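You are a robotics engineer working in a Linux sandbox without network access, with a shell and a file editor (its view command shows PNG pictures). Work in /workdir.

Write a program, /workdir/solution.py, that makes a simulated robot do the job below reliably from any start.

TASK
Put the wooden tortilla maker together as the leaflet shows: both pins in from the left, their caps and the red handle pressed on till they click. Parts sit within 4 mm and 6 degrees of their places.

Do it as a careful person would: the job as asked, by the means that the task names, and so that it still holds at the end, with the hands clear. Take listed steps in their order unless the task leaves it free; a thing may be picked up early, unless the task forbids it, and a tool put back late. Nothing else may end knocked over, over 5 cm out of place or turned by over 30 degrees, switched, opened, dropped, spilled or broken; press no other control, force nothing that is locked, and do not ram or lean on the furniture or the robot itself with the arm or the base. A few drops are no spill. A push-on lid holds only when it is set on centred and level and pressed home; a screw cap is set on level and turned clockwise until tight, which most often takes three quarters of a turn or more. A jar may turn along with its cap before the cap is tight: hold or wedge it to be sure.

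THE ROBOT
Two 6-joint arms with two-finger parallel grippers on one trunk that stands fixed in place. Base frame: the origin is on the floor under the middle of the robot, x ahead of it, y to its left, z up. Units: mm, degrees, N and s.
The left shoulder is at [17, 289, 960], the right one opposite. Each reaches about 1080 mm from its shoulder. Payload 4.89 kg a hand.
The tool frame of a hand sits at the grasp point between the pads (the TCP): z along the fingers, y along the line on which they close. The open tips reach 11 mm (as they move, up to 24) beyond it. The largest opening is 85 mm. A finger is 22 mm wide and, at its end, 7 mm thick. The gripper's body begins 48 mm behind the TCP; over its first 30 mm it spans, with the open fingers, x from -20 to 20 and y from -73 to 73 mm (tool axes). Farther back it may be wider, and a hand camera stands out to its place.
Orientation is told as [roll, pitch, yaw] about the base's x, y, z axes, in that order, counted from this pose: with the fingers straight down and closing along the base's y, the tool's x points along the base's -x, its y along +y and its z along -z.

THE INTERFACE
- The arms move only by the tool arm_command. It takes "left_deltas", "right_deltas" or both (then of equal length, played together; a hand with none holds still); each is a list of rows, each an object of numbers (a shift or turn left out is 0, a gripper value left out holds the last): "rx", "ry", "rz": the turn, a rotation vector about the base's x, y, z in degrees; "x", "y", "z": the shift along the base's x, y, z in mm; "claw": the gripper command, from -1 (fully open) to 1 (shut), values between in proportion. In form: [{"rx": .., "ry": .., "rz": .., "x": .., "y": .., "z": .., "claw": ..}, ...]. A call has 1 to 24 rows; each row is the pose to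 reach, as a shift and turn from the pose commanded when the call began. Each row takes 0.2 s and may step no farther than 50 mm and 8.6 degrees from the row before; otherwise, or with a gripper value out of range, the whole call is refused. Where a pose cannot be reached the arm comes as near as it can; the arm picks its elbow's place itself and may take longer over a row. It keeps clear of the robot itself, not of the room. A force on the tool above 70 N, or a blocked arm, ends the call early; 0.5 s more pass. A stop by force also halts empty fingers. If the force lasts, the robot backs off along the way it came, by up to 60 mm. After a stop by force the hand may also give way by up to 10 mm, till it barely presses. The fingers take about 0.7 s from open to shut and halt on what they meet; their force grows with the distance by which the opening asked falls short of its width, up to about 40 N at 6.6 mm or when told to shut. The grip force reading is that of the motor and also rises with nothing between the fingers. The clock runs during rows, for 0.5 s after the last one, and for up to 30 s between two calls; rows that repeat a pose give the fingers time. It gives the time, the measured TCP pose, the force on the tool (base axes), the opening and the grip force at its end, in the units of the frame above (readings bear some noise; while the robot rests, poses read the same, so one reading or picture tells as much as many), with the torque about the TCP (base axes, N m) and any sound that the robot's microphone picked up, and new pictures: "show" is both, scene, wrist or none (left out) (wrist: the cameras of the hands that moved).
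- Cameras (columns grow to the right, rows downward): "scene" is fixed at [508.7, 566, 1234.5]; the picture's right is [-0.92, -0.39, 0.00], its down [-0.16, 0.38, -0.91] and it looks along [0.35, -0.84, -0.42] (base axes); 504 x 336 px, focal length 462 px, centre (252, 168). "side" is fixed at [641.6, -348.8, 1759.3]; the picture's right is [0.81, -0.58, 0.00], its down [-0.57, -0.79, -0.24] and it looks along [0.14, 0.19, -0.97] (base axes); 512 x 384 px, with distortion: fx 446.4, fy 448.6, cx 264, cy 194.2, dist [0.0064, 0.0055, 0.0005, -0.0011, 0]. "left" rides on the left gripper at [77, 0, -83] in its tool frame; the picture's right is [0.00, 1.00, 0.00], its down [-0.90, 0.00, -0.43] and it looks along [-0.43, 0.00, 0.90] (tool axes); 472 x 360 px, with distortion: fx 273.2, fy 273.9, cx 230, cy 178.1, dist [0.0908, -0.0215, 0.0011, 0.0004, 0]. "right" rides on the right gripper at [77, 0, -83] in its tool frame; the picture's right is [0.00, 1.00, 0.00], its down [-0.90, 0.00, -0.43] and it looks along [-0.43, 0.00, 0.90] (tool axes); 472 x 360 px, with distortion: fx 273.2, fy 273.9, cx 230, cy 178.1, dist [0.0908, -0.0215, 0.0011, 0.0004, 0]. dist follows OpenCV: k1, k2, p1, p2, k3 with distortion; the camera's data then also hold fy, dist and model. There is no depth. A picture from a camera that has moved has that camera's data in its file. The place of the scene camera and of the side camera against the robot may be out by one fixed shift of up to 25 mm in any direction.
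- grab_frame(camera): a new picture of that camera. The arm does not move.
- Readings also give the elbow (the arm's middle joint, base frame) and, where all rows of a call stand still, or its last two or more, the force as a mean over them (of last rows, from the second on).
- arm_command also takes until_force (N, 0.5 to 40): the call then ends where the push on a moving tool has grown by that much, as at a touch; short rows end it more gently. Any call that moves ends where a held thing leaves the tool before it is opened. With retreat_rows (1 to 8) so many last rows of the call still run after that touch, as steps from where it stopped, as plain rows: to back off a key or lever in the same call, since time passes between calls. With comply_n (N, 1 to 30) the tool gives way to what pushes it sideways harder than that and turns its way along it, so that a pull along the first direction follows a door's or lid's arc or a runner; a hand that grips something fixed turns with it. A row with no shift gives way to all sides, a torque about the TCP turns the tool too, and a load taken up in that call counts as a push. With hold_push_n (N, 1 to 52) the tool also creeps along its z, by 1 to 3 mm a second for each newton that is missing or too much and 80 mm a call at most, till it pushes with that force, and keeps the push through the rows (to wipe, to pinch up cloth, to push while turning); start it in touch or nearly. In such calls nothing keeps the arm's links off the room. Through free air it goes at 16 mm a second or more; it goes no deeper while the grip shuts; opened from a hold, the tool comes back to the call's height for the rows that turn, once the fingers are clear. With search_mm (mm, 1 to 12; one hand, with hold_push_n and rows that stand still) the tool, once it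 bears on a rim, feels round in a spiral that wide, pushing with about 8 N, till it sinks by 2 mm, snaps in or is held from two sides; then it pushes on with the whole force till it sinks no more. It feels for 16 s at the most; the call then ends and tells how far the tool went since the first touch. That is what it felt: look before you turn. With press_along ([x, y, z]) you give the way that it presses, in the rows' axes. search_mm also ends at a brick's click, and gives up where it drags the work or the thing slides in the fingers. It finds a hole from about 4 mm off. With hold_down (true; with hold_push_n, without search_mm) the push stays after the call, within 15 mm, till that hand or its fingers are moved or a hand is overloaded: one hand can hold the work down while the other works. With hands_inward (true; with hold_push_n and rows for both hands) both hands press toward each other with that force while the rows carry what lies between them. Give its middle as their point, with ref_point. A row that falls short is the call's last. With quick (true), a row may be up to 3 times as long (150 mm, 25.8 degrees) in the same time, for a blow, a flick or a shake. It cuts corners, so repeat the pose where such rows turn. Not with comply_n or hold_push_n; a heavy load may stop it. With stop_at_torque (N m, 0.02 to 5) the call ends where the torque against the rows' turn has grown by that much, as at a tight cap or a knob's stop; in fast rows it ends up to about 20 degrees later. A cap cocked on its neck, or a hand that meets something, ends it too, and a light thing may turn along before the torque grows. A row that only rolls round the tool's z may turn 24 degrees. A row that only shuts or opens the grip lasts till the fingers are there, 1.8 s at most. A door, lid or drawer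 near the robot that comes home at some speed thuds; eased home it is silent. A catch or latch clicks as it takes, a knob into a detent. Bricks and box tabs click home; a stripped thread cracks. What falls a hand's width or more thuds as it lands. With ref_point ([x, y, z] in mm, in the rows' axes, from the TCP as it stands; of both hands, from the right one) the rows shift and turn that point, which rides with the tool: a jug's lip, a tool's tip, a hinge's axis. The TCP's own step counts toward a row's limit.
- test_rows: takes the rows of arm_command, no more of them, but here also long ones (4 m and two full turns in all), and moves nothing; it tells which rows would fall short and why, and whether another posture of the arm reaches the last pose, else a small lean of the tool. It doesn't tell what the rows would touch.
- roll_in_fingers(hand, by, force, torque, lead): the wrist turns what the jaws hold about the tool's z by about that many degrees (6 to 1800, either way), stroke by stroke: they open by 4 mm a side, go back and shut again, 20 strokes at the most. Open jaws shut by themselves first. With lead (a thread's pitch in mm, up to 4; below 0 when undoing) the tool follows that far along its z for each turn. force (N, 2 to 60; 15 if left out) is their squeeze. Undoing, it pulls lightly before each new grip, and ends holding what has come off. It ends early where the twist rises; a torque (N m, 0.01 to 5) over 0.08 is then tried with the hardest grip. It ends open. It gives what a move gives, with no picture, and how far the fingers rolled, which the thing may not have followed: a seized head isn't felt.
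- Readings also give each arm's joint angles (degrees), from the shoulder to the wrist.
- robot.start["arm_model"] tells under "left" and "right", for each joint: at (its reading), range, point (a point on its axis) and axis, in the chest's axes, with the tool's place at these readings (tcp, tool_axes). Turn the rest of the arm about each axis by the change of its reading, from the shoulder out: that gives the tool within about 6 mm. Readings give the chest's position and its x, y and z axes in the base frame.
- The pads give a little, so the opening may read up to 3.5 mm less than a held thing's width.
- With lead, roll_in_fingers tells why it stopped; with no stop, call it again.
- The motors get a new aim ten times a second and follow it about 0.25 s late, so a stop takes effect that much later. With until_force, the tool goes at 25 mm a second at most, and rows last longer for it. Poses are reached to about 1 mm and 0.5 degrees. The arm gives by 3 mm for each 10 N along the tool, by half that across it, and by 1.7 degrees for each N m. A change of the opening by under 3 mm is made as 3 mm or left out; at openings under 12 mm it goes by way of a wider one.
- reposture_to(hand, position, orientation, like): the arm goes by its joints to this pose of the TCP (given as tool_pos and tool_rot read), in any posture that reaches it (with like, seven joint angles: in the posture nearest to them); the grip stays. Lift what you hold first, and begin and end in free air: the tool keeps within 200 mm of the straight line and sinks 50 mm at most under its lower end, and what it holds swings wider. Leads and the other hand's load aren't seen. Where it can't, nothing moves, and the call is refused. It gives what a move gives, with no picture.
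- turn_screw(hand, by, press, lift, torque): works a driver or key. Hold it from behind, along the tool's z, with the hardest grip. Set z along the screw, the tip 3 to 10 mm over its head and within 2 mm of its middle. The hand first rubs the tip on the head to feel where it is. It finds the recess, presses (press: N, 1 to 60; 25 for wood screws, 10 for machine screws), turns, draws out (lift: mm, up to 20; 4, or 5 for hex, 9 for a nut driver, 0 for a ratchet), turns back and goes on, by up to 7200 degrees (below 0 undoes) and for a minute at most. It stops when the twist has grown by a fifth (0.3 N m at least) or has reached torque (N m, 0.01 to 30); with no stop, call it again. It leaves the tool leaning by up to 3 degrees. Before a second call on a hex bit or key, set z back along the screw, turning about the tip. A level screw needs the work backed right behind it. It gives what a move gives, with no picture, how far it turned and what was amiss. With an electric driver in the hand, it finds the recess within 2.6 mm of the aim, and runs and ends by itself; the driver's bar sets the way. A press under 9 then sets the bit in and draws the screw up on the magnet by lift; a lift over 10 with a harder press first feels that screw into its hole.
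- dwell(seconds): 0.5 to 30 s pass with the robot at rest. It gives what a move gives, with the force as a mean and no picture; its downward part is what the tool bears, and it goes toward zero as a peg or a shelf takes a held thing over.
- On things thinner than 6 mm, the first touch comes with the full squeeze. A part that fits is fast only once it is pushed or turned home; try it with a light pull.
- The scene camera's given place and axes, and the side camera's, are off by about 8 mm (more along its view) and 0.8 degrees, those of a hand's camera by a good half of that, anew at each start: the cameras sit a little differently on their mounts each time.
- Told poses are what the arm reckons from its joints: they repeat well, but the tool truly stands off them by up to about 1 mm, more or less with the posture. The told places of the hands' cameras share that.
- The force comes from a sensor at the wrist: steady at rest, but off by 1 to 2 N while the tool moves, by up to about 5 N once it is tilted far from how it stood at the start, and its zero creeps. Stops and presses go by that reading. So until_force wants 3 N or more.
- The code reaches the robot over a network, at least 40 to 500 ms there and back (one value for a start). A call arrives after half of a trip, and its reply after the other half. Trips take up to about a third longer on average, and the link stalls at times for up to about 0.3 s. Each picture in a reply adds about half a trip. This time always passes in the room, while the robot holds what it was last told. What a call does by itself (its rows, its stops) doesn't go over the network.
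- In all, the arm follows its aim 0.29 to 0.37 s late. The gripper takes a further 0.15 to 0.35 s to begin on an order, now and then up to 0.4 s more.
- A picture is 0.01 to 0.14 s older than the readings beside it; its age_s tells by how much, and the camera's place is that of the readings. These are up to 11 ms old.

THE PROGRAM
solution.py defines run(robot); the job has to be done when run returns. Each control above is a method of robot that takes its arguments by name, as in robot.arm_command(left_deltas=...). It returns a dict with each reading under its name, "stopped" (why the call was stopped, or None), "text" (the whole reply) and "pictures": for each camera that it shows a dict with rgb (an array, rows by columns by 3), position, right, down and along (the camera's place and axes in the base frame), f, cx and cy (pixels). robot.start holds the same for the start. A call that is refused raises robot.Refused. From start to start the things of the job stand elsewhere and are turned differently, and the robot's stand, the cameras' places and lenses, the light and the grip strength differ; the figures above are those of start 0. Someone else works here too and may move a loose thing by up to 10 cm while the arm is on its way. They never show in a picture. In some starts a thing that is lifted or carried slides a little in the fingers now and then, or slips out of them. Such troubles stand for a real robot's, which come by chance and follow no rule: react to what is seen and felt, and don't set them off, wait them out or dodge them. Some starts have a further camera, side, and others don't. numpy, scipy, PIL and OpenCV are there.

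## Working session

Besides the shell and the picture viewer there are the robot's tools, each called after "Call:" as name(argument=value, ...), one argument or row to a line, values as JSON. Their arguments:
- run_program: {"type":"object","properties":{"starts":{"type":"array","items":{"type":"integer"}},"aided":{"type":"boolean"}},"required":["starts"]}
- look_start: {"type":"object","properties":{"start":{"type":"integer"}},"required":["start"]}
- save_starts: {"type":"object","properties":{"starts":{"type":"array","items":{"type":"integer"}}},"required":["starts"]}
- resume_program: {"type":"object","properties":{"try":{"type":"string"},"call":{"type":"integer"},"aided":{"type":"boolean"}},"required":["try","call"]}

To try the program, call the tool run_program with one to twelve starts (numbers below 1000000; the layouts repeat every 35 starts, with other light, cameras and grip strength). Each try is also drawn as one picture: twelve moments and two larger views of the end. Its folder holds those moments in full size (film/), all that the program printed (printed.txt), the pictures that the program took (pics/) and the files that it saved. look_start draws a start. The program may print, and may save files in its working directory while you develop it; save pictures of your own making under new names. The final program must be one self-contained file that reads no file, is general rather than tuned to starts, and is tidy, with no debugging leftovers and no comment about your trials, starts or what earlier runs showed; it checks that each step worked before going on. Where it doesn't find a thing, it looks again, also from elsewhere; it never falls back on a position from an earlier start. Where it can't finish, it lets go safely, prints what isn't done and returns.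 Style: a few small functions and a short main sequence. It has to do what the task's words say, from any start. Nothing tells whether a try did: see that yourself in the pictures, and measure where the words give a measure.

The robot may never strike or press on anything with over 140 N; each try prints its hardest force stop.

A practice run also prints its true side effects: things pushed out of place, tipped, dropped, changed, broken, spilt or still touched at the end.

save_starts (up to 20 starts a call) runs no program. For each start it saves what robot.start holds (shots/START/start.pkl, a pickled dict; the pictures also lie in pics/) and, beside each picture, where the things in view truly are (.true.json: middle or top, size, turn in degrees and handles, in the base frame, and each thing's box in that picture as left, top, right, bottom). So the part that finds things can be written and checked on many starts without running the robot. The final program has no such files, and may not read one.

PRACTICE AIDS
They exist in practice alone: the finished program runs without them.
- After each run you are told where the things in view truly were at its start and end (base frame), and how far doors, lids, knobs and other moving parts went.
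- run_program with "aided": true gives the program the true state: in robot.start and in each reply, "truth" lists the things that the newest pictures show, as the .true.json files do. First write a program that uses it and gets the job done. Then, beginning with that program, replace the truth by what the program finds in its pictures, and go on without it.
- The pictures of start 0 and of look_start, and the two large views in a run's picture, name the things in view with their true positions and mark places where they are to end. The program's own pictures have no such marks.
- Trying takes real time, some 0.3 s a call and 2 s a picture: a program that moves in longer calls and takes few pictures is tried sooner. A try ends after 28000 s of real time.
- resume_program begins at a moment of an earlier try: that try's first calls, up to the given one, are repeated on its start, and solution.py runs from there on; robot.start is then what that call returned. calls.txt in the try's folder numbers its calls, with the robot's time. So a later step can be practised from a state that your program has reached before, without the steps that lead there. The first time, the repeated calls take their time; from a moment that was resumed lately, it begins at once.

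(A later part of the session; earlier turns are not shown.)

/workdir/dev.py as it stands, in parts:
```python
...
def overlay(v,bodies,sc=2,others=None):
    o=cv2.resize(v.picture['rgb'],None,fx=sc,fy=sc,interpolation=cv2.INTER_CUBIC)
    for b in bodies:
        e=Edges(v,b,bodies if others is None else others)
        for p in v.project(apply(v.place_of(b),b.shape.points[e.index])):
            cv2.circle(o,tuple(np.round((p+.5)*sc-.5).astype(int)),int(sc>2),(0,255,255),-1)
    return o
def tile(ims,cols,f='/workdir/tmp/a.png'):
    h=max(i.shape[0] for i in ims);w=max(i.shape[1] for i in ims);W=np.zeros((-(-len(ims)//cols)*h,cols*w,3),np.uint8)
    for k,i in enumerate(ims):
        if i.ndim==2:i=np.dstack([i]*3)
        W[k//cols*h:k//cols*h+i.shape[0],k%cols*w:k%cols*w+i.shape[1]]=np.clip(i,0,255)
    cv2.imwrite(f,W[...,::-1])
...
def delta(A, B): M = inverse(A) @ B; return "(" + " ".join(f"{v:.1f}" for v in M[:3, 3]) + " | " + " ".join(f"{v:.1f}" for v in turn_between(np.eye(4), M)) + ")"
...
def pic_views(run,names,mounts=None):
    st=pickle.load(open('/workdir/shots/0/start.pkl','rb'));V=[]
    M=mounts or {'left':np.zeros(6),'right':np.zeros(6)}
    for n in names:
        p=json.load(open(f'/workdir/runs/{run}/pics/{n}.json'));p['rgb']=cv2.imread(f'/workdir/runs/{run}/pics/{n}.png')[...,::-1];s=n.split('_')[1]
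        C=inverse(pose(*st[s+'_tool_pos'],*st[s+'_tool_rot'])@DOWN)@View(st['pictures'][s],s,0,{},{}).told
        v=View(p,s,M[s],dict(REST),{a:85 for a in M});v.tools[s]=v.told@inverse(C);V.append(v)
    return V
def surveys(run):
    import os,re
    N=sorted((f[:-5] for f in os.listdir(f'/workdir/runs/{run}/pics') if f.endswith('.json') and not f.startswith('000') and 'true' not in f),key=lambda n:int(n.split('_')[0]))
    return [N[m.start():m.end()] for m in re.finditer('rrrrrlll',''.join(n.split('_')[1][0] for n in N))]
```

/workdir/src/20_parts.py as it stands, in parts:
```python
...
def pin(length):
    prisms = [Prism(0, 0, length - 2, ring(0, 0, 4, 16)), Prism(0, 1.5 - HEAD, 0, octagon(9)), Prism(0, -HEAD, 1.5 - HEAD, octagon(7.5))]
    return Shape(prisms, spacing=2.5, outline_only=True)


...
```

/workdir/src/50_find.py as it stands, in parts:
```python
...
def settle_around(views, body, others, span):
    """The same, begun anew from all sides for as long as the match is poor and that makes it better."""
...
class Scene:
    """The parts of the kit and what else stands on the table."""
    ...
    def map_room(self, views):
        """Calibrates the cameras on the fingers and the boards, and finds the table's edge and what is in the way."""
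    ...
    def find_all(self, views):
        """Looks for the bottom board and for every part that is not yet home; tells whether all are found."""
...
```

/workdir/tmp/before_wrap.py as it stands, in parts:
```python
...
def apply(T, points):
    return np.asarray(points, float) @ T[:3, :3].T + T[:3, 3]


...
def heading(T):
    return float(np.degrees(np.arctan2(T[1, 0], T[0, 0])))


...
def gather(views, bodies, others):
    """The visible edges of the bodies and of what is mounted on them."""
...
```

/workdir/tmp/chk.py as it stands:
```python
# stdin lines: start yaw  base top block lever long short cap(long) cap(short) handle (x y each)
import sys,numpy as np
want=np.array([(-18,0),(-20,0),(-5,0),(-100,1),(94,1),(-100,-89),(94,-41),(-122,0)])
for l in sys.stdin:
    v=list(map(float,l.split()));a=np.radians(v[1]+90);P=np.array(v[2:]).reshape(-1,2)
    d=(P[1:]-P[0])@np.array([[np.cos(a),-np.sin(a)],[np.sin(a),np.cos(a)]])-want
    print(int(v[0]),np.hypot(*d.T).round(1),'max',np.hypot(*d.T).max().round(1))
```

Call:
run_program(
  starts=[136,137,138,139,140,141,142,143,144,145,146,147],
)

```text
start 136: the program ran to its end; ended at 762 s after 305 calls; force stops 0; side effects: none; picture: runs/041_start136/film.png
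truly, at the start (base frame, mm): bottom board middle [927.0, -298.0, 788.0], turned -91.0 degrees; top board middle [938.0, -68.0, 757.0], turned -170.0 degrees; pressure block middle [760.0, -88.0, 751.0], turned 83.0 degrees; wooden lever middle [859.0, -414.0, 752.0], turned -91.0 degrees; long pin middle [712.0, -271.0, 747.0], turned 87.0 degrees; short pin middle [982.0, -542.0, 747.0], turned 105.0 degrees; pin cap middle [781.0, -294.0, 749.0], turned 133.0 degrees; pin cap middle [783.0, -488.0, 749.0], turned 151.0 degrees; lever handle middle [732.0, -477.0, 754.0], turned 170.0 degrees
truly, at the end (base frame, mm): bottom board middle [832.0, -144.0, 788.0], turned -90.0 degrees; top board middle [814.0, -145.0, 782.0], turned -90.0 degrees; pressure block middle [811.0, -145.0, 795.0], turned -90.0 degrees; wooden lever middle [827.0, -145.0, 819.0], turned -90.0 degrees; long pin middle [731.0, -144.0, 777.0], turned 0.0 degrees; short pin middle [926.0, -142.0, 819.0], turned 0.0 degrees; pin cap middle [732.0, -234.0, 777.0], turned 0.0 degrees; pin cap middle [926.0, -184.0, 819.0], turned -179.0 degrees; lever handle middle [709.0, -145.0, 819.0], turned 53.0 degrees
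truly, parts that move: brown carton back bottom flap turns from 90 (shut) to 0 (open) degrees: 0 at the start, 0 to 0 on the way, 0 at the end; brown carton right bottom flap turns from 90 (shut) to 0 (open) degrees: -0 at the start, -0 to -0 on the way, -0 at the end; brown carton back wall turns from 90 (shut) to 0 (open) degrees: 178 at the start, 178 to 178 on the way, 178 at the end; brown carton right wall turns from 90 (shut) to 0 (open) degrees: 2 at the start, 2 to 2 on the way, 2 at the end; brown carton front bottom flap turns from 90 (shut) to 0 (open) degrees: 0 at the start, 0 to 0 on the way, 0 at the end; brown carton left bottom flap turns from 90 (shut) to 0 (open) degrees: 0 at the start, 0 to 0 on the way, 0 at the end; brown carton back top flap turns from 90 (shut) to 0 (open) degrees: 0 at the start, 0 to 0 on the way, 0 at the end
The tortilla maker is put together.

start 137: the program ran to its end; ended at 904 s after 311 calls; force stops 0; side effects: none; picture: runs/041_start137/film.png
truly, at the start (base frame, mm): bottom board middle [911.0, -266.0, 788.0], turned 71.0 degrees; top board middle [973.0, -39.0, 757.0], turned 77.0 degrees; pressure block middle [783.0, -26.0, 751.0], turned 180.0 degrees; wooden lever middle [968.0, -419.0, 752.0], turned -89.0 degrees; long pin middle [715.0, -161.0, 747.0], turned 87.0 degrees; short pin middle [1037.0, -521.0, 747.0], turned 115.0 degrees; pin cap middle [689.0, -294.0, 749.0], turned 134.0 degrees; pin cap middle [962.0, -514.0, 749.0], turned -170.0 degrees; lever handle middle [744.0, -457.0, 754.0], turned -150.0 degrees; red tape gun middle [866.0, 164.0, 769.0], turned 10.0 degrees
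truly, at the end (base frame, mm): bottom board middle [831.0, -145.0, 788.0], turned -91.0 degrees; top board middle [813.0, -146.0, 782.0], turned -91.0 degrees; pressure block middle [811.0, -146.0, 795.0], turned 89.0 degrees; wooden lever middle [826.0, -145.0, 819.0], turned -91.0 degrees; long pin middle [731.0, -143.0, 777.0], turned -1.0 degrees; short pin middle [926.0, -145.0, 819.0], turned -1.0 degrees; pin cap middle [730.0, -233.0, 777.0], turned -1.0 degrees; pin cap middle [925.0, -187.0, 819.0], turned -1.0 degrees; lever handle middle [709.0, -144.0, 819.0], turned -87.0 degrees; brown carton back bottom flap middle [742.0, 392.0, 751.0], turned to 0.0 degrees (shut 90.0, open 0.0); brown carton right bottom flap middle [746.0, 355.0, 744.0], turned to -0.0 degrees (shut 90.0, open 0.0); brown carton back wall middle [832.0, 392.0, 751.0], turned to 178.0 degrees (shut 90.0, open 0.0); brown carton right wall middle [832.0, 354.0, 744.0], turned to 2.0 degrees (shut 90.0, open 0.0); brown carton front bottom flap middle [742.0, 547.0, 742.0], turned to 0.0 degrees (shut 90.0, open 0.0); brown carton left bottom flap middle [746.0, 585.0, 748.0], turned to 0.0 degrees (shut 90.0, open 0.0)
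truly, parts that move: brown carton back bottom flap turns from 90 (shut) to 0 (open) degrees: 0 at the start, 0 to 0 on the way, 0 at the end; brown carton right bottom flap turns from 90 (shut) to 0 (open) degrees: -0 at the start, -0 to -0 on the way, -0 at the end; brown carton back wall turns from 90 (shut) to 0 (open) degrees: 178 at the start, 178 to 178 on the way, 178 at the end; brown carton right wall turns from 90 (shut) to 0 (open) degrees: 2 at the start, 2 to 2 on the way, 2 at the end; brown carton front bottom flap turns from 90 (shut) to 0 (open) degrees: 0 at the start, 0 to 0 on the way, 0 at the end; brown carton left bottom flap turns from 90 (shut) to 0 (open) degrees: 0 at the start, 0 to 0 on the way, 0 at the end; brown carton right top flap turns from 90 (shut) to 0 (open) degrees: -0 at the start, -0 to -0 on the way, -0 at the end; brown carton back top flap turns from 90 (shut) to 0 (open) degrees: 0 at the start, 0 to 0 on the way, 0 at the end
The tortilla maker is put together.

start 138: the program ran to its end; ended at 742 s after 303 calls; force stops 0; side effects: none; picture: runs/041_start138/film.png
truly, at the start (base frame, mm): bottom board middle [940.0, -226.0, 788.0], turned -75.0 degrees; top board middle [932.0, -7.0, 757.0], turned 85.0 degrees; pressure block middle [723.0, -2.0, 751.0], turned 7.0 degrees; wooden lever middle [897.0, -360.0, 752.0], turned -90.0 degrees; long pin middle [698.0, -176.0, 747.0], turned 94.0 degrees; short pin middle [958.0, -494.0, 747.0], turned 102.0 degrees; pin cap middle [703.0, -303.0, 749.0], turned 160.0 degrees; pin cap middle [866.0, -471.0, 749.0], turned -178.0 degrees; lever handle middle [776.0, -496.0, 754.0], turned 141.0 degrees; red tape gun middle [866.0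, 214.0, 769.0], turned 10.0 degrees; brown carton right bottom flap middle [746.0, 405.0, 744.0], turned to -0.0 degrees (shut 90.0, open 0.0); brown carton back bottom flap middle [742.0, 443.0, 751.0], turned to 0.0 degrees (shut 90.0, open 0.0)
truly, at the end (base frame, mm): bottom board middle [832.0, -144.0, 788.0], turned -91.0 degrees; top board middle [814.0, -145.0, 782.0], turned -91.0 degrees; pressure block middle [812.0, -145.0, 795.0], turned -91.0 degrees; wooden lever middle [827.0, -145.0, 819.0], turned -91.0 degrees; long pin middle [732.0, -143.0, 777.0], turned -1.0 degrees; short pin middle [926.0, -144.0, 819.0], turned -1.0 degrees; pin cap middle [926.0, -186.0, 819.0], turned 179.0 degrees; pin cap middle [731.0, -233.0, 777.0], turned 179.0 degrees; lever handle middle [709.0, -144.0, 819.0], turned -38.0 degrees; brown carton back bottom flap middle [742.0, 443.0, 751.0], turned to 0.0 degrees (shut 90.0, open 0.0); brown carton right wall middle [832.0, 405.0, 744.0], turned to 2.0 degrees (shut 90.0, open 0.0); brown carton back wall middle [832.0, 443.0, 751.0], turned to 178.0 degrees (shut 90.0, open 0.0)
truly, parts that move: brown carton right bottom flap turns from 90 (shut) to 0 (open) degrees: -0 at the start, -0 to -0 on the way, -0 at the end; brown carton back bottom flap turns from 90 (shut) to 0 (open) degrees: 0 at the start, 0 to 0 on the way, 0 at the end; brown carton right wall turns from 90 (shut) to 0 (open) degrees: 2 at the start, 2 to 2 on the way, 2 at the end; brown carton back wall turns from 90 (shut) to 0 (open) degrees: 178 at the start, 178 to 178 on the way, 178 at the end; brown carton right top flap turns from 90 (shut) to 0 (open) degrees: -0 at the start, -0 to -0 on the way, -0 at the end; brown carton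 back top flap turns from 90 (shut) to 0 (open) degrees: 0 at the start, 0 to 0 on the way, 0 at the end
The tortilla maker is put together.

start 139: the program ran to its end; ended at 805 s after 340 calls; force stops 0; side effects: none; picture: runs/041_start139/film.png
truly, at the start (base frame, mm): bottom board middle [900.0, -218.0, 788.0], turned 109.0 degrees; top board middle [935.0, 16.0, 757.0], turned -97.0 degrees; pressure block middle [686.0, -14.0, 751.0], turned 4.0 degrees; wooden lever middle [850.0, -363.0, 752.0], turned -92.0 degrees; long pin middle [697.0, -141.0, 747.0], turned 110.0 degrees; short pin middle [923.0, -493.0, 747.0], turned 89.0 degrees; pin cap middle [663.0, -353.0, 749.0], turned -178.0 degrees; pin cap middle [806.0, -419.0, 749.0], turned 170.0 degrees; lever handle middle [688.0, -448.0, 754.0], turned 166.0 degrees; red tape gun middle [816.0, 214.0, 769.0], turned 10.0 degrees
truly, at the end (base frame, mm): bottom board middle [838.0, -145.0, 788.0], turned -92.0 degrees; top board middle [820.0, -144.0, 782.0], turned -92.0 degrees; pressure block middle [817.0, -145.0, 795.0], turned -92.0 degrees; wooden lever middle [833.0, -145.0, 819.0], turned -92.0 degrees; long pin middle [738.0, -140.0, 777.0], turned -2.0 degrees; short pin middle [932.0, -147.0, 819.0], turned -2.0 degrees; pin cap middle [734.0, -230.0, 777.0], turned -2.0 degrees; pin cap middle [931.0, -189.0, 819.0], turned -3.0 degrees; lever handle middle [715.0, -140.0, 819.0], turned -91.0 degrees; brown carton back bottom flap middle [692.0, 442.0, 751.0], turned to 0.0 degrees (shut 90.0, open 0.0); brown carton right wall middle [782.0, 404.0, 744.0], turned to 2.0 degrees (shut 90.0, open 0.0); brown carton back wall middle [782.0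, 442.0, 751.0], turned to 178.0 degrees (shut 90.0, open 0.0); red tape gun middle [816.0, 214.0, 769.0], turned 10.0 degrees
truly, parts that move: brown carton right bottom flap turns from 90 (shut) to 0 (open) degrees: -0 at the start, -0 to -0 on the way, -0 at the end; brown carton back bottom flap turns from 90 (shut) to 0 (open) degrees: 0 at the start, 0 to 0 on the way, 0 at the end; brown carton right wall turns from 90 (shut) to 0 (open) degrees: 2 at the start, 2 to 2 on the way, 2 at the end; brown carton back wall turns from 90 (shut) to 0 (open) degrees: 178 at the start, 178 to 178 on the way, 178 at the end; brown carton right top flap turns from 90 (shut) to 0 (open) degrees: -0 at the start, -0 to -0 on the way, -0 at the end; brown carton back top flap turns from 90 (shut) to 0 (open) degrees: 0 at the start, 0 to 0 on the way, 0 at the end
An attempt has failed: the bottom board did not slide all the way.
The tortilla maker is put together.

start 140: the program ran to its end; ended at 727 s after 296 calls; force stops 0; side effects: none; picture: runs/041_start140/film.png
truly, at the start (base frame, mm): bottom board middle [907.0, -231.0, 788.0], turned -82.0 degrees; top board middle [945.0, 0.0, 757.0], turned -111.0 degrees; pressure block middle [751.0, 58.0, 751.0], turned -45.0 degrees; wooden lever middle [922.0, -361.0, 752.0], turned -90.0 degrees; long pin middle [727.0, -134.0, 747.0], turned 73.0 degrees; short pin middle [914.0, -451.0, 747.0], turned 87.0 degrees; pin cap middle [689.0, -284.0, 749.0], turned 159.0 degrees; pin cap middle [993.0, -467.0, 749.0], turned -175.0 degrees; lever handle middle [729.0, -420.0, 754.0], turned -163.0 degrees
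truly, at the end (base frame, mm): bottom board middle [833.0, -144.0, 788.0], turned -91.0 degrees; top board middle [814.0, -144.0, 782.0], turned -91.0 degrees; pressure block middle [812.0, -145.0, 795.0], turned -91.0 degrees; wooden lever middle [827.0, -144.0, 819.0], turned -91.0 degrees; long pin middle [732.0, -141.0, 777.0], turned -1.0 degrees; short pin middle [927.0, -145.0, 819.0], turned -1.0 degrees; pin cap middle [730.0, -232.0, 777.0], turned -1.0 degrees; pin cap middle [926.0, -187.0, 819.0], turned -2.0 degrees; lever handle middle [710.0, -142.0, 819.0], turned -85.0 degrees; brown carton right bottom flap middle [746.0, 405.0, 744.0], turned to -0.0 degrees (shut 90.0, open 0.0); brown carton back bottom flap middle [742.0, 443.0, 751.0], turned to 0.0 degrees (shut 90.0, open 0.0); brown carton right wall middle [832.0, 405.0, 744.0], turned to 2.0 degrees (shut 90.0, open 0.0); brown carton back wall middle [832.0, 443.0, 751.0], turned to 178.0 degrees (shut 90.0, open 0.0)
truly, parts that move: brown carton right bottom flap turns from 90 (shut) to 0 (open) degrees: -0 at the start, -0 to -0 on the way, -0 at the end; brown carton back bottom flap turns from 90 (shut) to 0 (open) degrees: 0 at the start, 0 to 0 on the way, 0 at the end; brown carton right wall turns from 90 (shut) to 0 (open) degrees: 2 at the start, 2 to 2 on the way, 2 at the end; brown carton back wall turns from 90 (shut) to 0 (open) degrees: 178 at the start, 178 to 178 on the way, 178 at the end; brown carton right top flap turns from 90 (shut) to 0 (open) degrees: -0 at the start, -0 to -0 on the way, -0 at the end; brown carton back top flap turns from 90 (shut) to 0 (open) degrees: 0 at the start, 0 to 0 on the way, 0 at the end
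The tortilla maker is put together.

start 141: the program ran to its end; ended at 749 s after 305 calls; force stops 0; side effects: none; picture: runs/041_start141/film.png
truly, at the start (base frame, mm): bottom board middle [935.0, -229.0, 788.0], turned -86.0 degrees; top board middle [936.0, -1.0, 757.0], turned -173.0 degrees; pressure block middle [751.0, -33.0, 751.0], turned -12.0 degrees; wooden lever middle [908.0, -352.0, 752.0], turned -92.0 degrees; long pin middle [718.0, -200.0, 747.0], turned 103.0 degrees; short pin middle [936.0, -474.0, 747.0], turned 122.0 degrees; pin cap middle [689.0, -322.0, 749.0], turned -175.0 degrees; pin cap middle [853.0, -477.0, 749.0], turned -163.0 degrees; lever handle middle [746.0, -418.0, 754.0], turned -174.0 degrees; red tape gun middle [866.0, 214.0, 769.0], turned 10.0 degrees; brown carton right bottom flap middle [746.0, 405.0, 744.0], turned to -0.0 degrees (shut 90.0, open 0.0); brown carton back bottom flap middle [742.0, 442.0, 751.0], turned to 0.0 degrees (shut 90.0, open 0.0); brown carton right wall middle [832.0, 404.0, 744.0], turned to 2.0 degrees (shut 90.0, open 0.0)
truly, at the end (base frame, mm): bottom board middle [829.0, -166.0, 788.0], turned -90.0 degrees; top board middle [811.0, -166.0, 782.0], turned -90.0 degrees; pressure block middle [808.0, -167.0, 795.0], turned -89.0 degrees; wooden lever middle [823.0, -166.0, 819.0], turned -90.0 degrees; long pin middle [728.0, -166.0, 777.0], turned 0.0 degrees; short pin middle [923.0, -164.0, 819.0], turned 0.0 degrees; pin cap middle [923.0, -206.0, 819.0], turned -174.0 degrees; pin cap middle [729.0, -256.0, 777.0], turned 1.0 degrees; lever handle middle [706.0, -167.0, 819.0], turned -82.0 degrees; brown carton right bottom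 flap middle [746.0, 405.0, 744.0], turned to -0.0 degrees (shut 90.0, open 0.0); brown carton back bottom flap middle [742.0, 442.0, 751.0], turned to 0.0 degrees (shut 90.0, open 0.0); brown carton right wall middle [832.0, 404.0, 744.0], turned to 2.0 degrees (shut 90.0, open 0.0); brown carton back wall middle [832.0, 442.0, 751.0], turned to 178.0 degrees (shut 90.0, open 0.0)
truly, parts that move: brown carton right bottom flap turns from 90 (shut) to 0 (open) degrees: -0 at the start, -0 to -0 on the way, -0 at the end; brown carton back bottom flap turns from 90 (shut) to 0 (open) degrees: 0 at the start, 0 to 0 on the way, 0 at the end; brown carton right wall turns from 90 (shut) to 0 (open) degrees: 2 at the start, 2 to 2 on the way, 2 at the end; brown carton back wall turns from 90 (shut) to 0 (open) degrees: 178 at the start, 178 to 178 on the way, 178 at the end; brown carton right top flap turns from 90 (shut) to 0 (open) degrees: -0 at the start, -0 to -0 on the way, -0 at the end; brown carton back top flap turns from 90 (shut) to 0 (open) degrees: 0 at the start, 0 to 0 on the way, 0 at the end
The tortilla maker is put together.

start 142: the program ran to its end; ended at 767 s after 306 calls; force stops 0; side effects: none; picture: runs/041_start142/film.png
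truly, at the start (base frame, mm): bottom board middle [931.0, -196.0, 788.0], turned -97.0 degrees; top board middle [984.0, -1.0, 757.0], turned 92.0 degrees; pressure block middle [807.0, -2.0, 751.0], turned 2.0 degrees; wooden lever middle [881.0, -345.0, 752.0], turned -97.0 degrees; long pin middle [751.0, -130.0, 747.0], turned 91.0 degrees; short pin middle [960.0, -450.0, 747.0], turned 128.0 degrees; pin cap middle [730.0, -355.0, 749.0], turned 144.0 degrees; pin cap middle [832.0, -420.0, 749.0], turned -162.0 degrees; lever handle middle [730.0, -461.0, 754.0], turned 158.0 degrees
truly, at the end (base frame, mm): bottom board middle [833.0, -139.0, 788.0], turned -92.0 degrees; top board middle [815.0, -139.0, 782.0], turned -92.0 degrees; pressure block middle [813.0, -139.0, 795.0], turned -92.0 degrees; wooden lever middle [828.0, -139.0, 819.0], turned -92.0 degrees; long pin middle [733.0, -135.0, 777.0], turned -2.0 degrees; short pin middle [928.0, -141.0, 819.0], turned -2.0 degrees; pin cap middle [730.0, -225.0, 777.0], turned 178.0 degrees; pin cap middle [926.0, -183.0, 819.0], turned -64.0 degrees; lever handle middle [711.0, -135.0, 819.0], turned -91.0 degrees; brown carton right bottom flap middle [746.0, 405.0, 744.0], turned to -0.0 degrees (shut 90.0, open 0.0); brown carton back bottom flap middle [742.0, 443.0, 751.0], turned to 0.0 degrees (shut 90.0, open 0.0); brown carton right wall middle [832.0, 405.0, 744.0], turned to 2.0 degrees (shut 90.0, open 0.0); brown carton back wall middle [832.0, 443.0, 751.0], turned to 178.0 degrees (shut 90.0, open 0.0)
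truly, parts that move: brown carton right bottom flap turns from 90 (shut) to 0 (open) degrees: -0 at the start, -0 to -0 on the way, -0 at the end; brown carton back bottom flap turns from 90 (shut) to 0 (open) degrees: 0 at the start, 0 to 0 on the way, 0 at the end; brown carton right wall turns from 90 (shut) to 0 (open) degrees: 2 at the start, 2 to 2 on the way, 2 at the end; brown carton back wall turns from 90 (shut) to 0 (open) degrees: 178 at the start, 178 to 178 on the way, 178 at the end; brown carton right top flap turns from 90 (shut) to 0 (open) degrees: -0 at the start, -0 to -0 on the way, -0 at the end; brown carton back top flap turns from 90 (shut) to 0 (open) degrees: 0 at the start, 0 to 0 on the way, 0 at the end
The tortilla maker is put together.

start 143: the program ran to its end; ended at 1171 s after 405 calls; force stops 0; side effects: none; picture: runs/041_start143/film.png
truly, at the start (base frame, mm): bottom board middle [945.0, -212.0, 788.0], turned -101.0 degrees; top board middle [986.0, -5.0, 757.0], turned 89.0 degrees; pressure block middle [782.0, 6.0, 751.0], turned -102.0 degrees; wooden lever middle [891.0, -380.0, 752.0], turned -88.0 degrees; long pin middle [757.0, -188.0, 747.0], turned 103.0 degrees; short pin middle [1060.0, -391.0, 747.0], turned 51.0 degrees; pin cap middle [722.0, -337.0, 749.0], turned 162.0 degrees; pin cap middle [952.0, -483.0, 749.0], turned -179.0 degrees; lever handle middle [696.0, -427.0, 754.0], turned 159.0 degrees; red tape gun middle [866.0, 214.0, 769.0], turned 10.0 degrees
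truly, at the end (base frame, mm): bottom board middle [852.0, -121.0, 788.0], turned -92.0 degrees; top board middle [834.0, -120.0, 782.0], turned -92.0 degrees; pressure block middle [831.0, -120.0, 795.0], turned 87.0 degrees; wooden lever middle [847.0, -120.0, 819.0], turned -93.0 degrees; long pin middle [752.0, -116.0, 777.0], turned 178.0 degrees; short pin middle [946.0, -124.0, 819.0], turned -2.0 degrees; pin cap middle [748.0, -206.0, 777.0], turned 178.0 degrees; pin cap middle [945.0, -166.0, 819.0], turned -3.0 degrees; lever handle middle [730.0, -114.0, 819.0], turned -90.0 degrees; brown carton right bottom flap middle [746.0, 405.0, 744.0], turned to -0.0 degrees (shut 90.0, open 0.0); brown carton back bottom flap middle [742.0, 443.0, 751.0], turned to 0.0 degrees (shut 90.0, open 0.0); brown carton right wall middle [832.0, 405.0, 744.0], turned to 2.0 degrees (shut 90.0, open 0.0); brown carton back wall middle [832.0, 443.0, 751.0], turned to 178.0 degrees (shut 90.0, open 0.0)
truly, parts that move: brown carton right bottom flap turns from 90 (shut) to 0 (open) degrees: -0 at the start, -0 to -0 on the way, -0 at the end; brown carton back bottom flap turns from 90 (shut) to 0 (open) degrees: 0 at the start, 0 to 0 on the way, 0 at the end; brown carton right wall turns from 90 (shut) to 0 (open) degrees: 2 at the start, 2 to 2 on the way, 2 at the end; brown carton back wall turns from 90 (shut) to 0 (open) degrees: 178 at the start, 178 to 178 on the way, 178 at the end; brown carton right top flap turns from 90 (shut) to 0 (open) degrees: -0 at the start, -0 to -0 on the way, -0 at the end; brown carton back top flap turns from 90 (shut) to 0 (open) degrees: 0 at the start, 0 to 0 on the way, 0 at the end
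An attempt has failed: the fingers missed the block.
An attempt has failed: the short pin is no longer where it was.
An attempt has failed: the short pin is no longer where it was.
An attempt has failed: the short pin is no longer where it was.
The tortilla maker is put together.

start 144: the program ran to its end; ended at 788 s after 292 calls; force stops 0; side effects: none; picture: runs/041_start144/film.png
truly, at the start (base frame, mm): bottom board middle [924.0, -231.0, 788.0], turned -98.0 degrees; top board middle [985.0, -3.0, 757.0], turned 165.0 degrees; pressure block middle [785.0, -42.0, 751.0], turned -162.0 degrees; wooden lever middle [949.0, -361.0, 752.0], turned -90.0 degrees; long pin middle [681.0, -106.0, 747.0], turned 90.0 degrees; short pin middle [942.0, -493.0, 747.0], turned 62.0 degrees; pin cap middle [728.0, -419.0, 749.0], turned -173.0 degrees; pin cap middle [793.0, -456.0, 749.0], turned 146.0 degrees; lever handle middle [872.0, -512.0, 754.0], turned 172.0 degrees
truly, at the end (base frame, mm): bottom board middle [831.0, -140.0, 788.0], turned -91.0 degrees; top board middle [813.0, -140.0, 782.0], turned -91.0 degrees; pressure block middle [811.0, -140.0, 795.0], turned 89.0 degrees; wooden lever middle [826.0, -140.0, 819.0], turned -91.0 degrees; long pin middle [731.0, -138.0, 777.0], turned -1.0 degrees; short pin middle [925.0, -140.0, 819.0], turned -1.0 degrees; pin cap middle [730.0, -228.0, 777.0], turned 179.0 degrees; pin cap middle [925.0, -182.0, 819.0], turned -180.0 degrees; lever handle middle [708.0, -138.0, 819.0], turned -81.0 degrees; brown carton right bottom flap middle [746.0, 405.0, 744.0], turned to -0.0 degrees (shut 90.0, open 0.0); brown carton back bottom flap middle [742.0, 443.0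, 751.0], turned to 0.0 degrees (shut 90.0, open 0.0); brown carton right wall middle [832.0, 405.0, 744.0], turned to 2.0 degrees (shut 90.0, open 0.0); brown carton back wall middle [832.0, 443.0, 751.0], turned to 178.0 degrees (shut 90.0, open 0.0)
truly, parts that move: brown carton right bottom flap turns from 90 (shut) to 0 (open) degrees: -0 at the start, -0 to -0 on the way, -0 at the end; brown carton back bottom flap turns from 90 (shut) to 0 (open) degrees: 0 at the start, 0 to 0 on the way, 0 at the end; brown carton right wall turns from 90 (shut) to 0 (open) degrees: 2 at the start, 2 to 2 on the way, 2 at the end; brown carton back wall turns from 90 (shut) to 0 (open) degrees: 178 at the start, 178 to 178 on the way, 178 at the end; brown carton right top flap turns from 90 (shut) to 0 (open) degrees: -0 at the start, -0 to -0 on the way, -0 at the end; brown carton back top flap turns from 90 (shut) to 0 (open) degrees: 0 at the start, 0 to 0 on the way, 0 at the end
The tortilla maker is put together.

start 145: the program ran to its end; ended at 829 s after 302 calls; force stops 0; side effects: none; picture: runs/041_start145/film.png
truly, at the start (base frame, mm): bottom board middle [819.0, -270.0, 788.0], turned -87.0 degrees; top board middle [902.0, -54.0, 757.0], turned -171.0 degrees; pressure block middle [708.0, -49.0, 751.0], turned 176.0 degrees; wooden lever middle [845.0, -387.0, 752.0], turned -90.0 degrees; long pin middle [662.0, -219.0, 747.0], turned 95.0 degrees; short pin middle [993.0, -496.0, 747.0], turned 70.0 degrees; pin cap middle [705.0, -399.0, 749.0], turned 179.0 degrees; pin cap middle [799.0, -466.0, 749.0], turned -176.0 degrees; lever handle middle [838.0, -582.0, 754.0], turned 155.0 degrees; red tape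 gun middle [816.0, 164.0, 769.0], turned 10.0 degrees
truly, at the end (base frame, mm): bottom board middle [818.0, -181.0, 788.0], turned -90.0 degrees; top board middle [800.0, -181.0, 782.0], turned -90.0 degrees; pressure block middle [798.0, -182.0, 795.0], turned 90.0 degrees; wooden lever middle [813.0, -181.0, 819.0], turned -90.0 degrees; long pin middle [718.0, -180.0, 777.0], turned -180.0 degrees; short pin middle [913.0, -179.0, 819.0], turned 0.0 degrees; pin cap middle [718.0, -271.0, 777.0], turned -180.0 degrees; pin cap middle [913.0, -221.0, 819.0], turned -179.0 degrees; lever handle middle [696.0, -182.0, 819.0], turned -89.0 degrees; brown carton back wall middle [782.0, 393.0, 751.0], turned to 178.0 degrees (shut 90.0, open 0.0); brown carton right wall middle [782.0, 355.0, 744.0], turned to 2.0 degrees (shut 90.0, open 0.0); red tape gun middle [816.0, 164.0, 769.0], turned 10.0 degrees; brown carton right top flap middle [868.0, 355.0, 744.0], turned to -0.0 degrees (shut 90.0, open 0.0)
truly, parts that move: brown carton back bottom flap turns from 90 (shut) to 0 (open) degrees: 0 at the start, 0 to 0 on the way, 0 at the end; brown carton right bottom flap turns from 90 (shut) to 0 (open) degrees: -0 at the start, -0 to -0 on the way, -0 at the end; brown carton back wall turns from 90 (shut) to 0 (open) degrees: 178 at the start, 178 to 178 on the way, 178 at the end; brown carton right wall turns from 90 (shut) to 0 (open) degrees: 2 at the start, 2 to 2 on the way, 2 at the end; brown carton right top flap turns from 90 (shut) to 0 (open) degrees: -0 at the start, -0 to -0 on the way, -0 at the end; brown carton front bottom flap turns from 90 (shut) to 0 (open) degrees: 0 at the start, 0 to 0 on the way, 0 at the end; brown carton left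 bottom flap turns from 90 (shut) to 0 (open) degrees: 0 at the start, 0 to 0 on the way, 0 at the end; brown carton back top flap turns from 90 (shut) to 0 (open) degrees: 0 at the start, 0 to 0 on the way, 0 at the end
An attempt has failed: the bottom board is no longer where it was.
The tortilla maker is put together.

start 146: the program ran to its end; ended at 724 s after 302 calls; force stops 0; side effects: none; picture: runs/041_start146/film.png
truly, at the start (base frame, mm): bottom board middle [893.0, -232.0, 788.0], turned -82.0 degrees; top board middle [964.0, -6.0, 757.0], turned -83.0 degrees; pressure block middle [813.0, -20.0, 751.0], turned 83.0 degrees; wooden lever middle [921.0, -363.0, 752.0], turned -92.0 degrees; long pin middle [733.0, -207.0, 747.0], turned 84.0 degrees; short pin middle [964.0, -488.0, 747.0], turned 79.0 degrees; pin cap middle [795.0, -408.0, 749.0], turned 171.0 degrees; pin cap middle [894.0, -408.0, 749.0], turned -176.0 degrees; lever handle middle [839.0, -522.0, 754.0], turned 146.0 degrees
truly, at the end (base frame, mm): bottom board middle [832.0, -145.0, 788.0], turned -91.0 degrees; top board middle [814.0, -145.0, 782.0], turned -91.0 degrees; pressure block middle [811.0, -145.0, 795.0], turned -91.0 degrees; wooden lever middle [827.0, -145.0, 819.0], turned -91.0 degrees; long pin middle [732.0, -142.0, 777.0], turned -1.0 degrees; short pin middle [926.0, -145.0, 819.0], turned -1.0 degrees; pin cap middle [730.0, -232.0, 777.0], turned -1.0 degrees; pin cap middle [926.0, -187.0, 819.0], turned -180.0 degrees; lever handle middle [709.0, -144.0, 819.0], turned -90.0 degrees; brown carton right bottom flap middle [746.0, 405.0, 744.0], turned to -0.0 degrees (shut 90.0, open 0.0); brown carton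 back bottom flap middle [742.0, 443.0, 751.0], turned to 0.0 degrees (shut 90.0, open 0.0); brown carton right wall middle [832.0, 405.0, 744.0], turned to 2.0 degrees (shut 90.0, open 0.0); brown carton back wall middle [832.0, 443.0, 751.0], turned to 178.0 degrees (shut 90.0, open 0.0)
truly, parts that move: brown carton right bottom flap turns from 90 (shut) to 0 (open) degrees: -0 at the start, -0 to -0 on the way, -0 at the end; brown carton back bottom flap turns from 90 (shut) to 0 (open) degrees: 0 at the start, 0 to 0 on the way, 0 at the end; brown carton right wall turns from 90 (shut) to 0 (open) degrees: 2 at the start, 2 to 2 on the way, 2 at the end; brown carton back wall turns from 90 (shut) to 0 (open) degrees: 178 at the start, 178 to 178 on the way, 178 at the end; brown carton right top flap turns from 90 (shut) to 0 (open) degrees: -0 at the start, -0 to -0 on the way, -0 at the end; brown carton back top flap turns from 90 (shut) to 0 (open) degrees: 0 at the start, 0 to 0 on the way, 0 at the end
The tortilla maker is put together.

start 147: the program ran to its end; ended at 947 s after 368 calls; force stops 0; side effects: none; picture: runs/041_start147/film.png
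truly, at the start (base frame, mm): bottom board middle [893.0, -211.0, 788.0], turned -76.0 degrees; top board middle [1011.0, 8.0, 757.0], turned 180.0 degrees; pressure block middle [741.0, -5.0, 751.0], turned 32.0 degrees; wooden lever middle [931.0, -357.0, 752.0], turned -84.0 degrees; long pin middle [701.0, -179.0, 747.0], turned 82.0 degrees; short pin middle [961.0, -447.0, 747.0], turned 99.0 degrees; pin cap middle [689.0, -311.0, 749.0], turned 171.0 degrees; pin cap middle [764.0, -376.0, 749.0], turned -173.0 degrees; lever handle middle [797.0, -480.0, 754.0], turned 172.0 degrees; red tape gun middle [866.0, 214.0, 769.0], turned 10.0 degrees
truly, at the end (base frame, mm): bottom board middle [828.0, -163.0, 788.0], turned -90.0 degrees; top board middle [810.0, -163.0, 782.0], turned -90.0 degrees; pressure block middle [808.0, -164.0, 795.0], turned -90.0 degrees; wooden lever middle [823.0, -163.0, 819.0], turned -90.0 degrees; long pin middle [728.0, -163.0, 777.0], turned -180.0 degrees; short pin middle [923.0, -162.0, 819.0], turned 0.0 degrees; pin cap middle [923.0, -204.0, 819.0], turned -1.0 degrees; pin cap middle [728.0, -253.0, 777.0], turned 1.0 degrees; lever handle middle [706.0, -163.0, 819.0], turned -82.0 degrees; brown carton back bottom flap middle [742.0, 443.0, 751.0], turned to 0.0 degrees (shut 90.0, open 0.0); brown carton right wall middle [832.0, 405.0, 744.0], turned to 2.0 degrees (shut 90.0, open 0.0); brown carton back wall middle [832.0, 443.0, 751.0], turned to 178.0 degrees (shut 90.0, open 0.0)
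truly, parts that move: brown carton right bottom flap turns from 90 (shut) to 0 (open) degrees: -0 at the start, -0 to -0 on the way, -0 at the end; brown carton back bottom flap turns from 90 (shut) to 0 (open) degrees: 0 at the start, 0 to 0 on the way, 0 at the end; brown carton right wall turns from 90 (shut) to 0 (open) degrees: 2 at the start, 2 to 2 on the way, 2 at the end; brown carton back wall turns from 90 (shut) to 0 (open) degrees: 178 at the start, 178 to 178 on the way, 178 at the end; brown carton right top flap turns from 90 (shut) to 0 (open) degrees: -0 at the start, -0 to -0 on the way, -0 at the end; brown carton back top flap turns from 90 (shut) to 0 (open) degrees: 0 at the start, 0 to 0 on the way, 0 at the end
An attempt has failed: the top board has slipped out of the fingers.
An attempt has failed: the top board does not go into its place.
The tortilla maker is put together.
```

```bash
cd /workdir && python3 tmp/chk.py <<'E'
136 -90 832 -144 814 -145 811 -145 827 -145 731 -144 926 -142 732 -234 926 -184 709 -145
137 -91 831 -145 813 -146 811 -146 826 -145 731 -143 926 -145 730 -233 925 -187 709 -144
138 -91 832 -144 814 -145 812 -145 827 -145 732 -143 926 -144 731 -233 926 -186 709 -144
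139 -92 838 -145 820 -144 817 -145 833 -145 738 -140 932 -147 734 -230 931 -189 715 -140
140 -91 833 -144 814 -144 812 -145 827 -144 732 -141 927 -145 730 -232 926 -187 710 -142
141 -90 829 -166 811 -166 808 -167 823 -166 728 -166 923 -164 729 -256 923 -206 706 -167
142 -92 833 -139 815 -139 813 -139 828 -139 733 -135 928 -141 730 -225 926 -183 711 -135
143 -92 852 -121 834 -120 831 -120 847 -120 752 -116 946 -124 748 -206 945 -166 730 -114
144 -91 831 -140 813 -140 811 -140 826 -140 731 -138 925 -140 730 -228 925 -182 708 -138
145 -90 818 -181 800 -181 798 -182 813 -181 718 -180 913 -179 718 -271 913 -221 696 -182
146 -91 832 -145 814 -145 811 -145 827 -145 732 -142 926 -145 730 -232 926 -187 709 -144
147 -90 828 -163 810 -163 808 -164 823 -163 728 -163 923 -162 728 -253 923 -204 706 -163
E
cat mont.py; ls runs/041_start143/pics | grep png | tr '\n' ' '; sed -n 1,3p runs/041_start143/calls.txt | cut -c1-300
```

```text
136 [1.  1.4 1.  1.4 1.  1.  1.  1.4] max 1.4
137 [1.3 1.3 0.1 0.7 1.2 0.9 1.  1.1] max 1.3
138 [1.3 1.3 1.1 1.7 0.6 1.8 1.  2.4] max 2.4
139 [0.4 1.2 0.2 0.5 0.3 1.1 0.6 1.3] max 1.3
140 [1.1 1.7 1.  1.1 0.4 1.6 0.5 1. ] max 1.7
141 [0.  1.4 1.  1.4 1.  1.  1.  1.4] max 1.4
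142 [0.6 0.7 0.2 0.5 1.1 0.5 0.6 0.3] max 1.1
143 [0.4 1.1 0.8 0.5 0.7 1.1 0.9 2.7] max 2.7
144 [0.3 0.3 0.1 0.7 0.6 0.9 1.  1. ] max 1.0
145 [0.  1.  0.  0.  1.4 1.  1.4 1. ] max 1.4
146 [0.3 1.1 0.1 0.3 0.6 0.5 1.  1.5] max 1.5
147 [0. 1. 0. 1. 1. 1. 1. 0.] max 1.0
import sys
from PIL import Image
out,cols,sc=sys.argv[1],int(sys.argv[2]),float(sys.argv[3]);fs=sys.argv[4:]
ims=[Image.open(f).convert('RGB') for f in fs]
ims=[i.resize((int(i.width*sc),int(i.height*sc)),Image.BICUBIC) for i in ims]
w=max(i.width for i in ims);h=max(i.height for i in ims)
W=Image.new('RGB',(cols*w,-(-len(ims)//cols)*h))
for k,i in enumerate(ims):W.paste(i,((k%cols)*w,(k//cols)*h))
W.save(out)
000_left.png 000_right.png 000_scene.png 000_side.png 004_right.png 006_right.png 009_right.png 012_right.png 014_right.png 019_left.png 021_left.png 024_left.png 029_right.png 045_right.png 054_left.png 054_right.png 057_left.png 057_right.png 065_left.png 065_right.png 069_left.png 079_left.png 079_right.png 081_left.png 081_right.png 109_right.png 112_right.png 116_right.png 125_left.png 125_right.png 127_left.png 127_right.png 156_right.png 167_right.png 170_right.png 172_right.png 174_right.png 176_right.png 181_left.png 183_left.png 185_left.png 189_right.png 198_left.png 198_right.png 200_left.png 200_right.png 208_left.png 208_right.png 212_right.png 221_right.png 223_right.png 231_left.png 231_right.png 233_left.png 233_right.png 241_left.png 241_right.png 245_right.png 249_right.png 252_right.png 254_right.png 256_right.png 258_right.png 261_left.png 263_left.png 265_left.png 269_right.png 272_right.png 274_right.png 276_right.png 278_right.png 280_right.png 284_left.png 286_left.png 288_left.png 292_right.png 296_right.png 298_right.png 300_right.png 302_right.png 304_right.png 307_left.png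 309_left.png 312_left.png 315_right.png 328_left.png 336_left.png 336_right.png 338_left.png 338_right.png 340_left.png 340_right.png 344_left.png 344_right.png 367_right.png 370_right.png 372_right.png 381_left.png 381_right.png 383_left.png 383_right.png 410_right.png 413_right.png 416_right.png 424_left.png 424_right.png 426_left.png 426_right.png 1 2.9 s arm_command
2 6.7 s arm_command
3 8.0 s arm_command
```

```bash
cd /workdir/runs/041_start143/pics && python3 /workdir/mont.py /workdir/tmp/a.png 3 0.9 156_right.png 189_right.png 245_right.png 269_right.png 292_right.png 315_right.png
```

```text
(no output)
```

View /workdir/tmp/a.png

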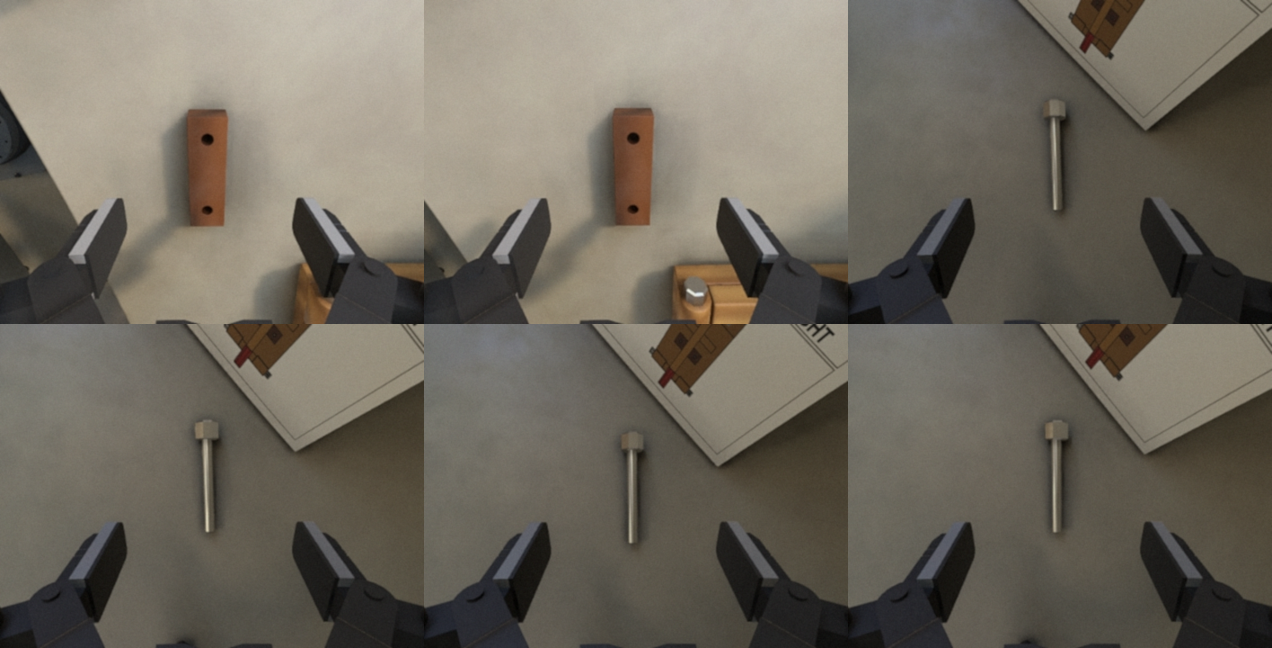

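```bash
cd /workdir && cat > tmp/s143.py <<'E'
exec(open('/workdir/dev.py').read())
run='041_start143';S=surveys(run);M={'left':np.zeros(6),'right':np.zeros(6)}
V=pic_views(run,S[0],M);sc=Scene();print(sc.map_room(V),sc.find_all(V));pin=sc.parts[-1];T0=pin.T
print(T0[:2,3],heading(T0),apply(T0,pin.shape.middle))
_s=settle
def settle(views,body,others,span):
    A=body.T;q=_s(views,body,others,span);print('    from',delta(T0,A),'->',round(q,2),delta(T0,body.T),[(type(e).__name__,len(e.index)) for e in gather(views,[body],others)]);return q
ims=[]
for n in ('245_right','269_right','292_right','315_right'):
    v=pic_views(run,[n],M);pin.T=T0;print(n,round(settle_around(v,pin,[pin]+sc.fixtures,5),2),delta(T0,pin.T))
    ims.append(overlay(v[0],[pin],3)[240:840,540:860])
tile(ims,4);pickle.dump((M,T0),open('tmp/s143.pkl','wb'))
E
python3 tmp/s143.py
```

```text
True True
[1082.06 -363.84] -130.22677543606275 [1062.73 -386.7   746.86]
    from (0.0 0.0 0.0 | 0.0 0.0 0.0) -> 0.47 (-0.0 -1.5 -0.0 | -0.1 0.0 1.1) [('Edges', 47), ('Shaft', 65)]
245_right 0.47 (-0.0 -1.5 -0.0 | -0.1 0.0 1.1)
    from (0.0 0.0 0.0 | 0.0 0.0 0.0) -> 0.47 (1.3 -1.3 0.1 | -0.1 0.0 0.8) [('Edges', 47), ('Shaft', 65)]
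269_right 0.47 (1.3 -1.3 0.1 | -0.1 0.0 0.8)
    from (0.0 0.0 0.0 | 0.0 0.0 0.0) -> 0.41 (0.3 -0.9 0.0 | -0.0 0.0 0.6) [('Edges', 46), ('Shaft', 65)]
    from (-13.7 -1.0 0.0 | -0.0 0.0 0.6) -> 0.28 (-12.3 -0.9 -0.8 | -0.1 -0.0 0.8) [('Edges', 46), ('Shaft', 65)]
    from (14.3 -0.7 0.0 | -0.0 0.0 0.6) -> 0.49 (15.9 -0.3 1.0 | -0.0 0.0 0.3) [('Edges', 47), ('Shaft', 65)]
292_right 0.49 (15.9 -0.3 1.0 | -0.0 0.0 0.3)
    from (0.0 0.0 0.0 | 0.0 0.0 0.0) -> 0.48 (1.9 -0.9 0.1 | -0.1 0.0 0.9) [('Edges', 47), ('Shaft', 65)]
315_right 0.48 (1.9 -0.9 0.1 | -0.1 0.0 0.9)
```

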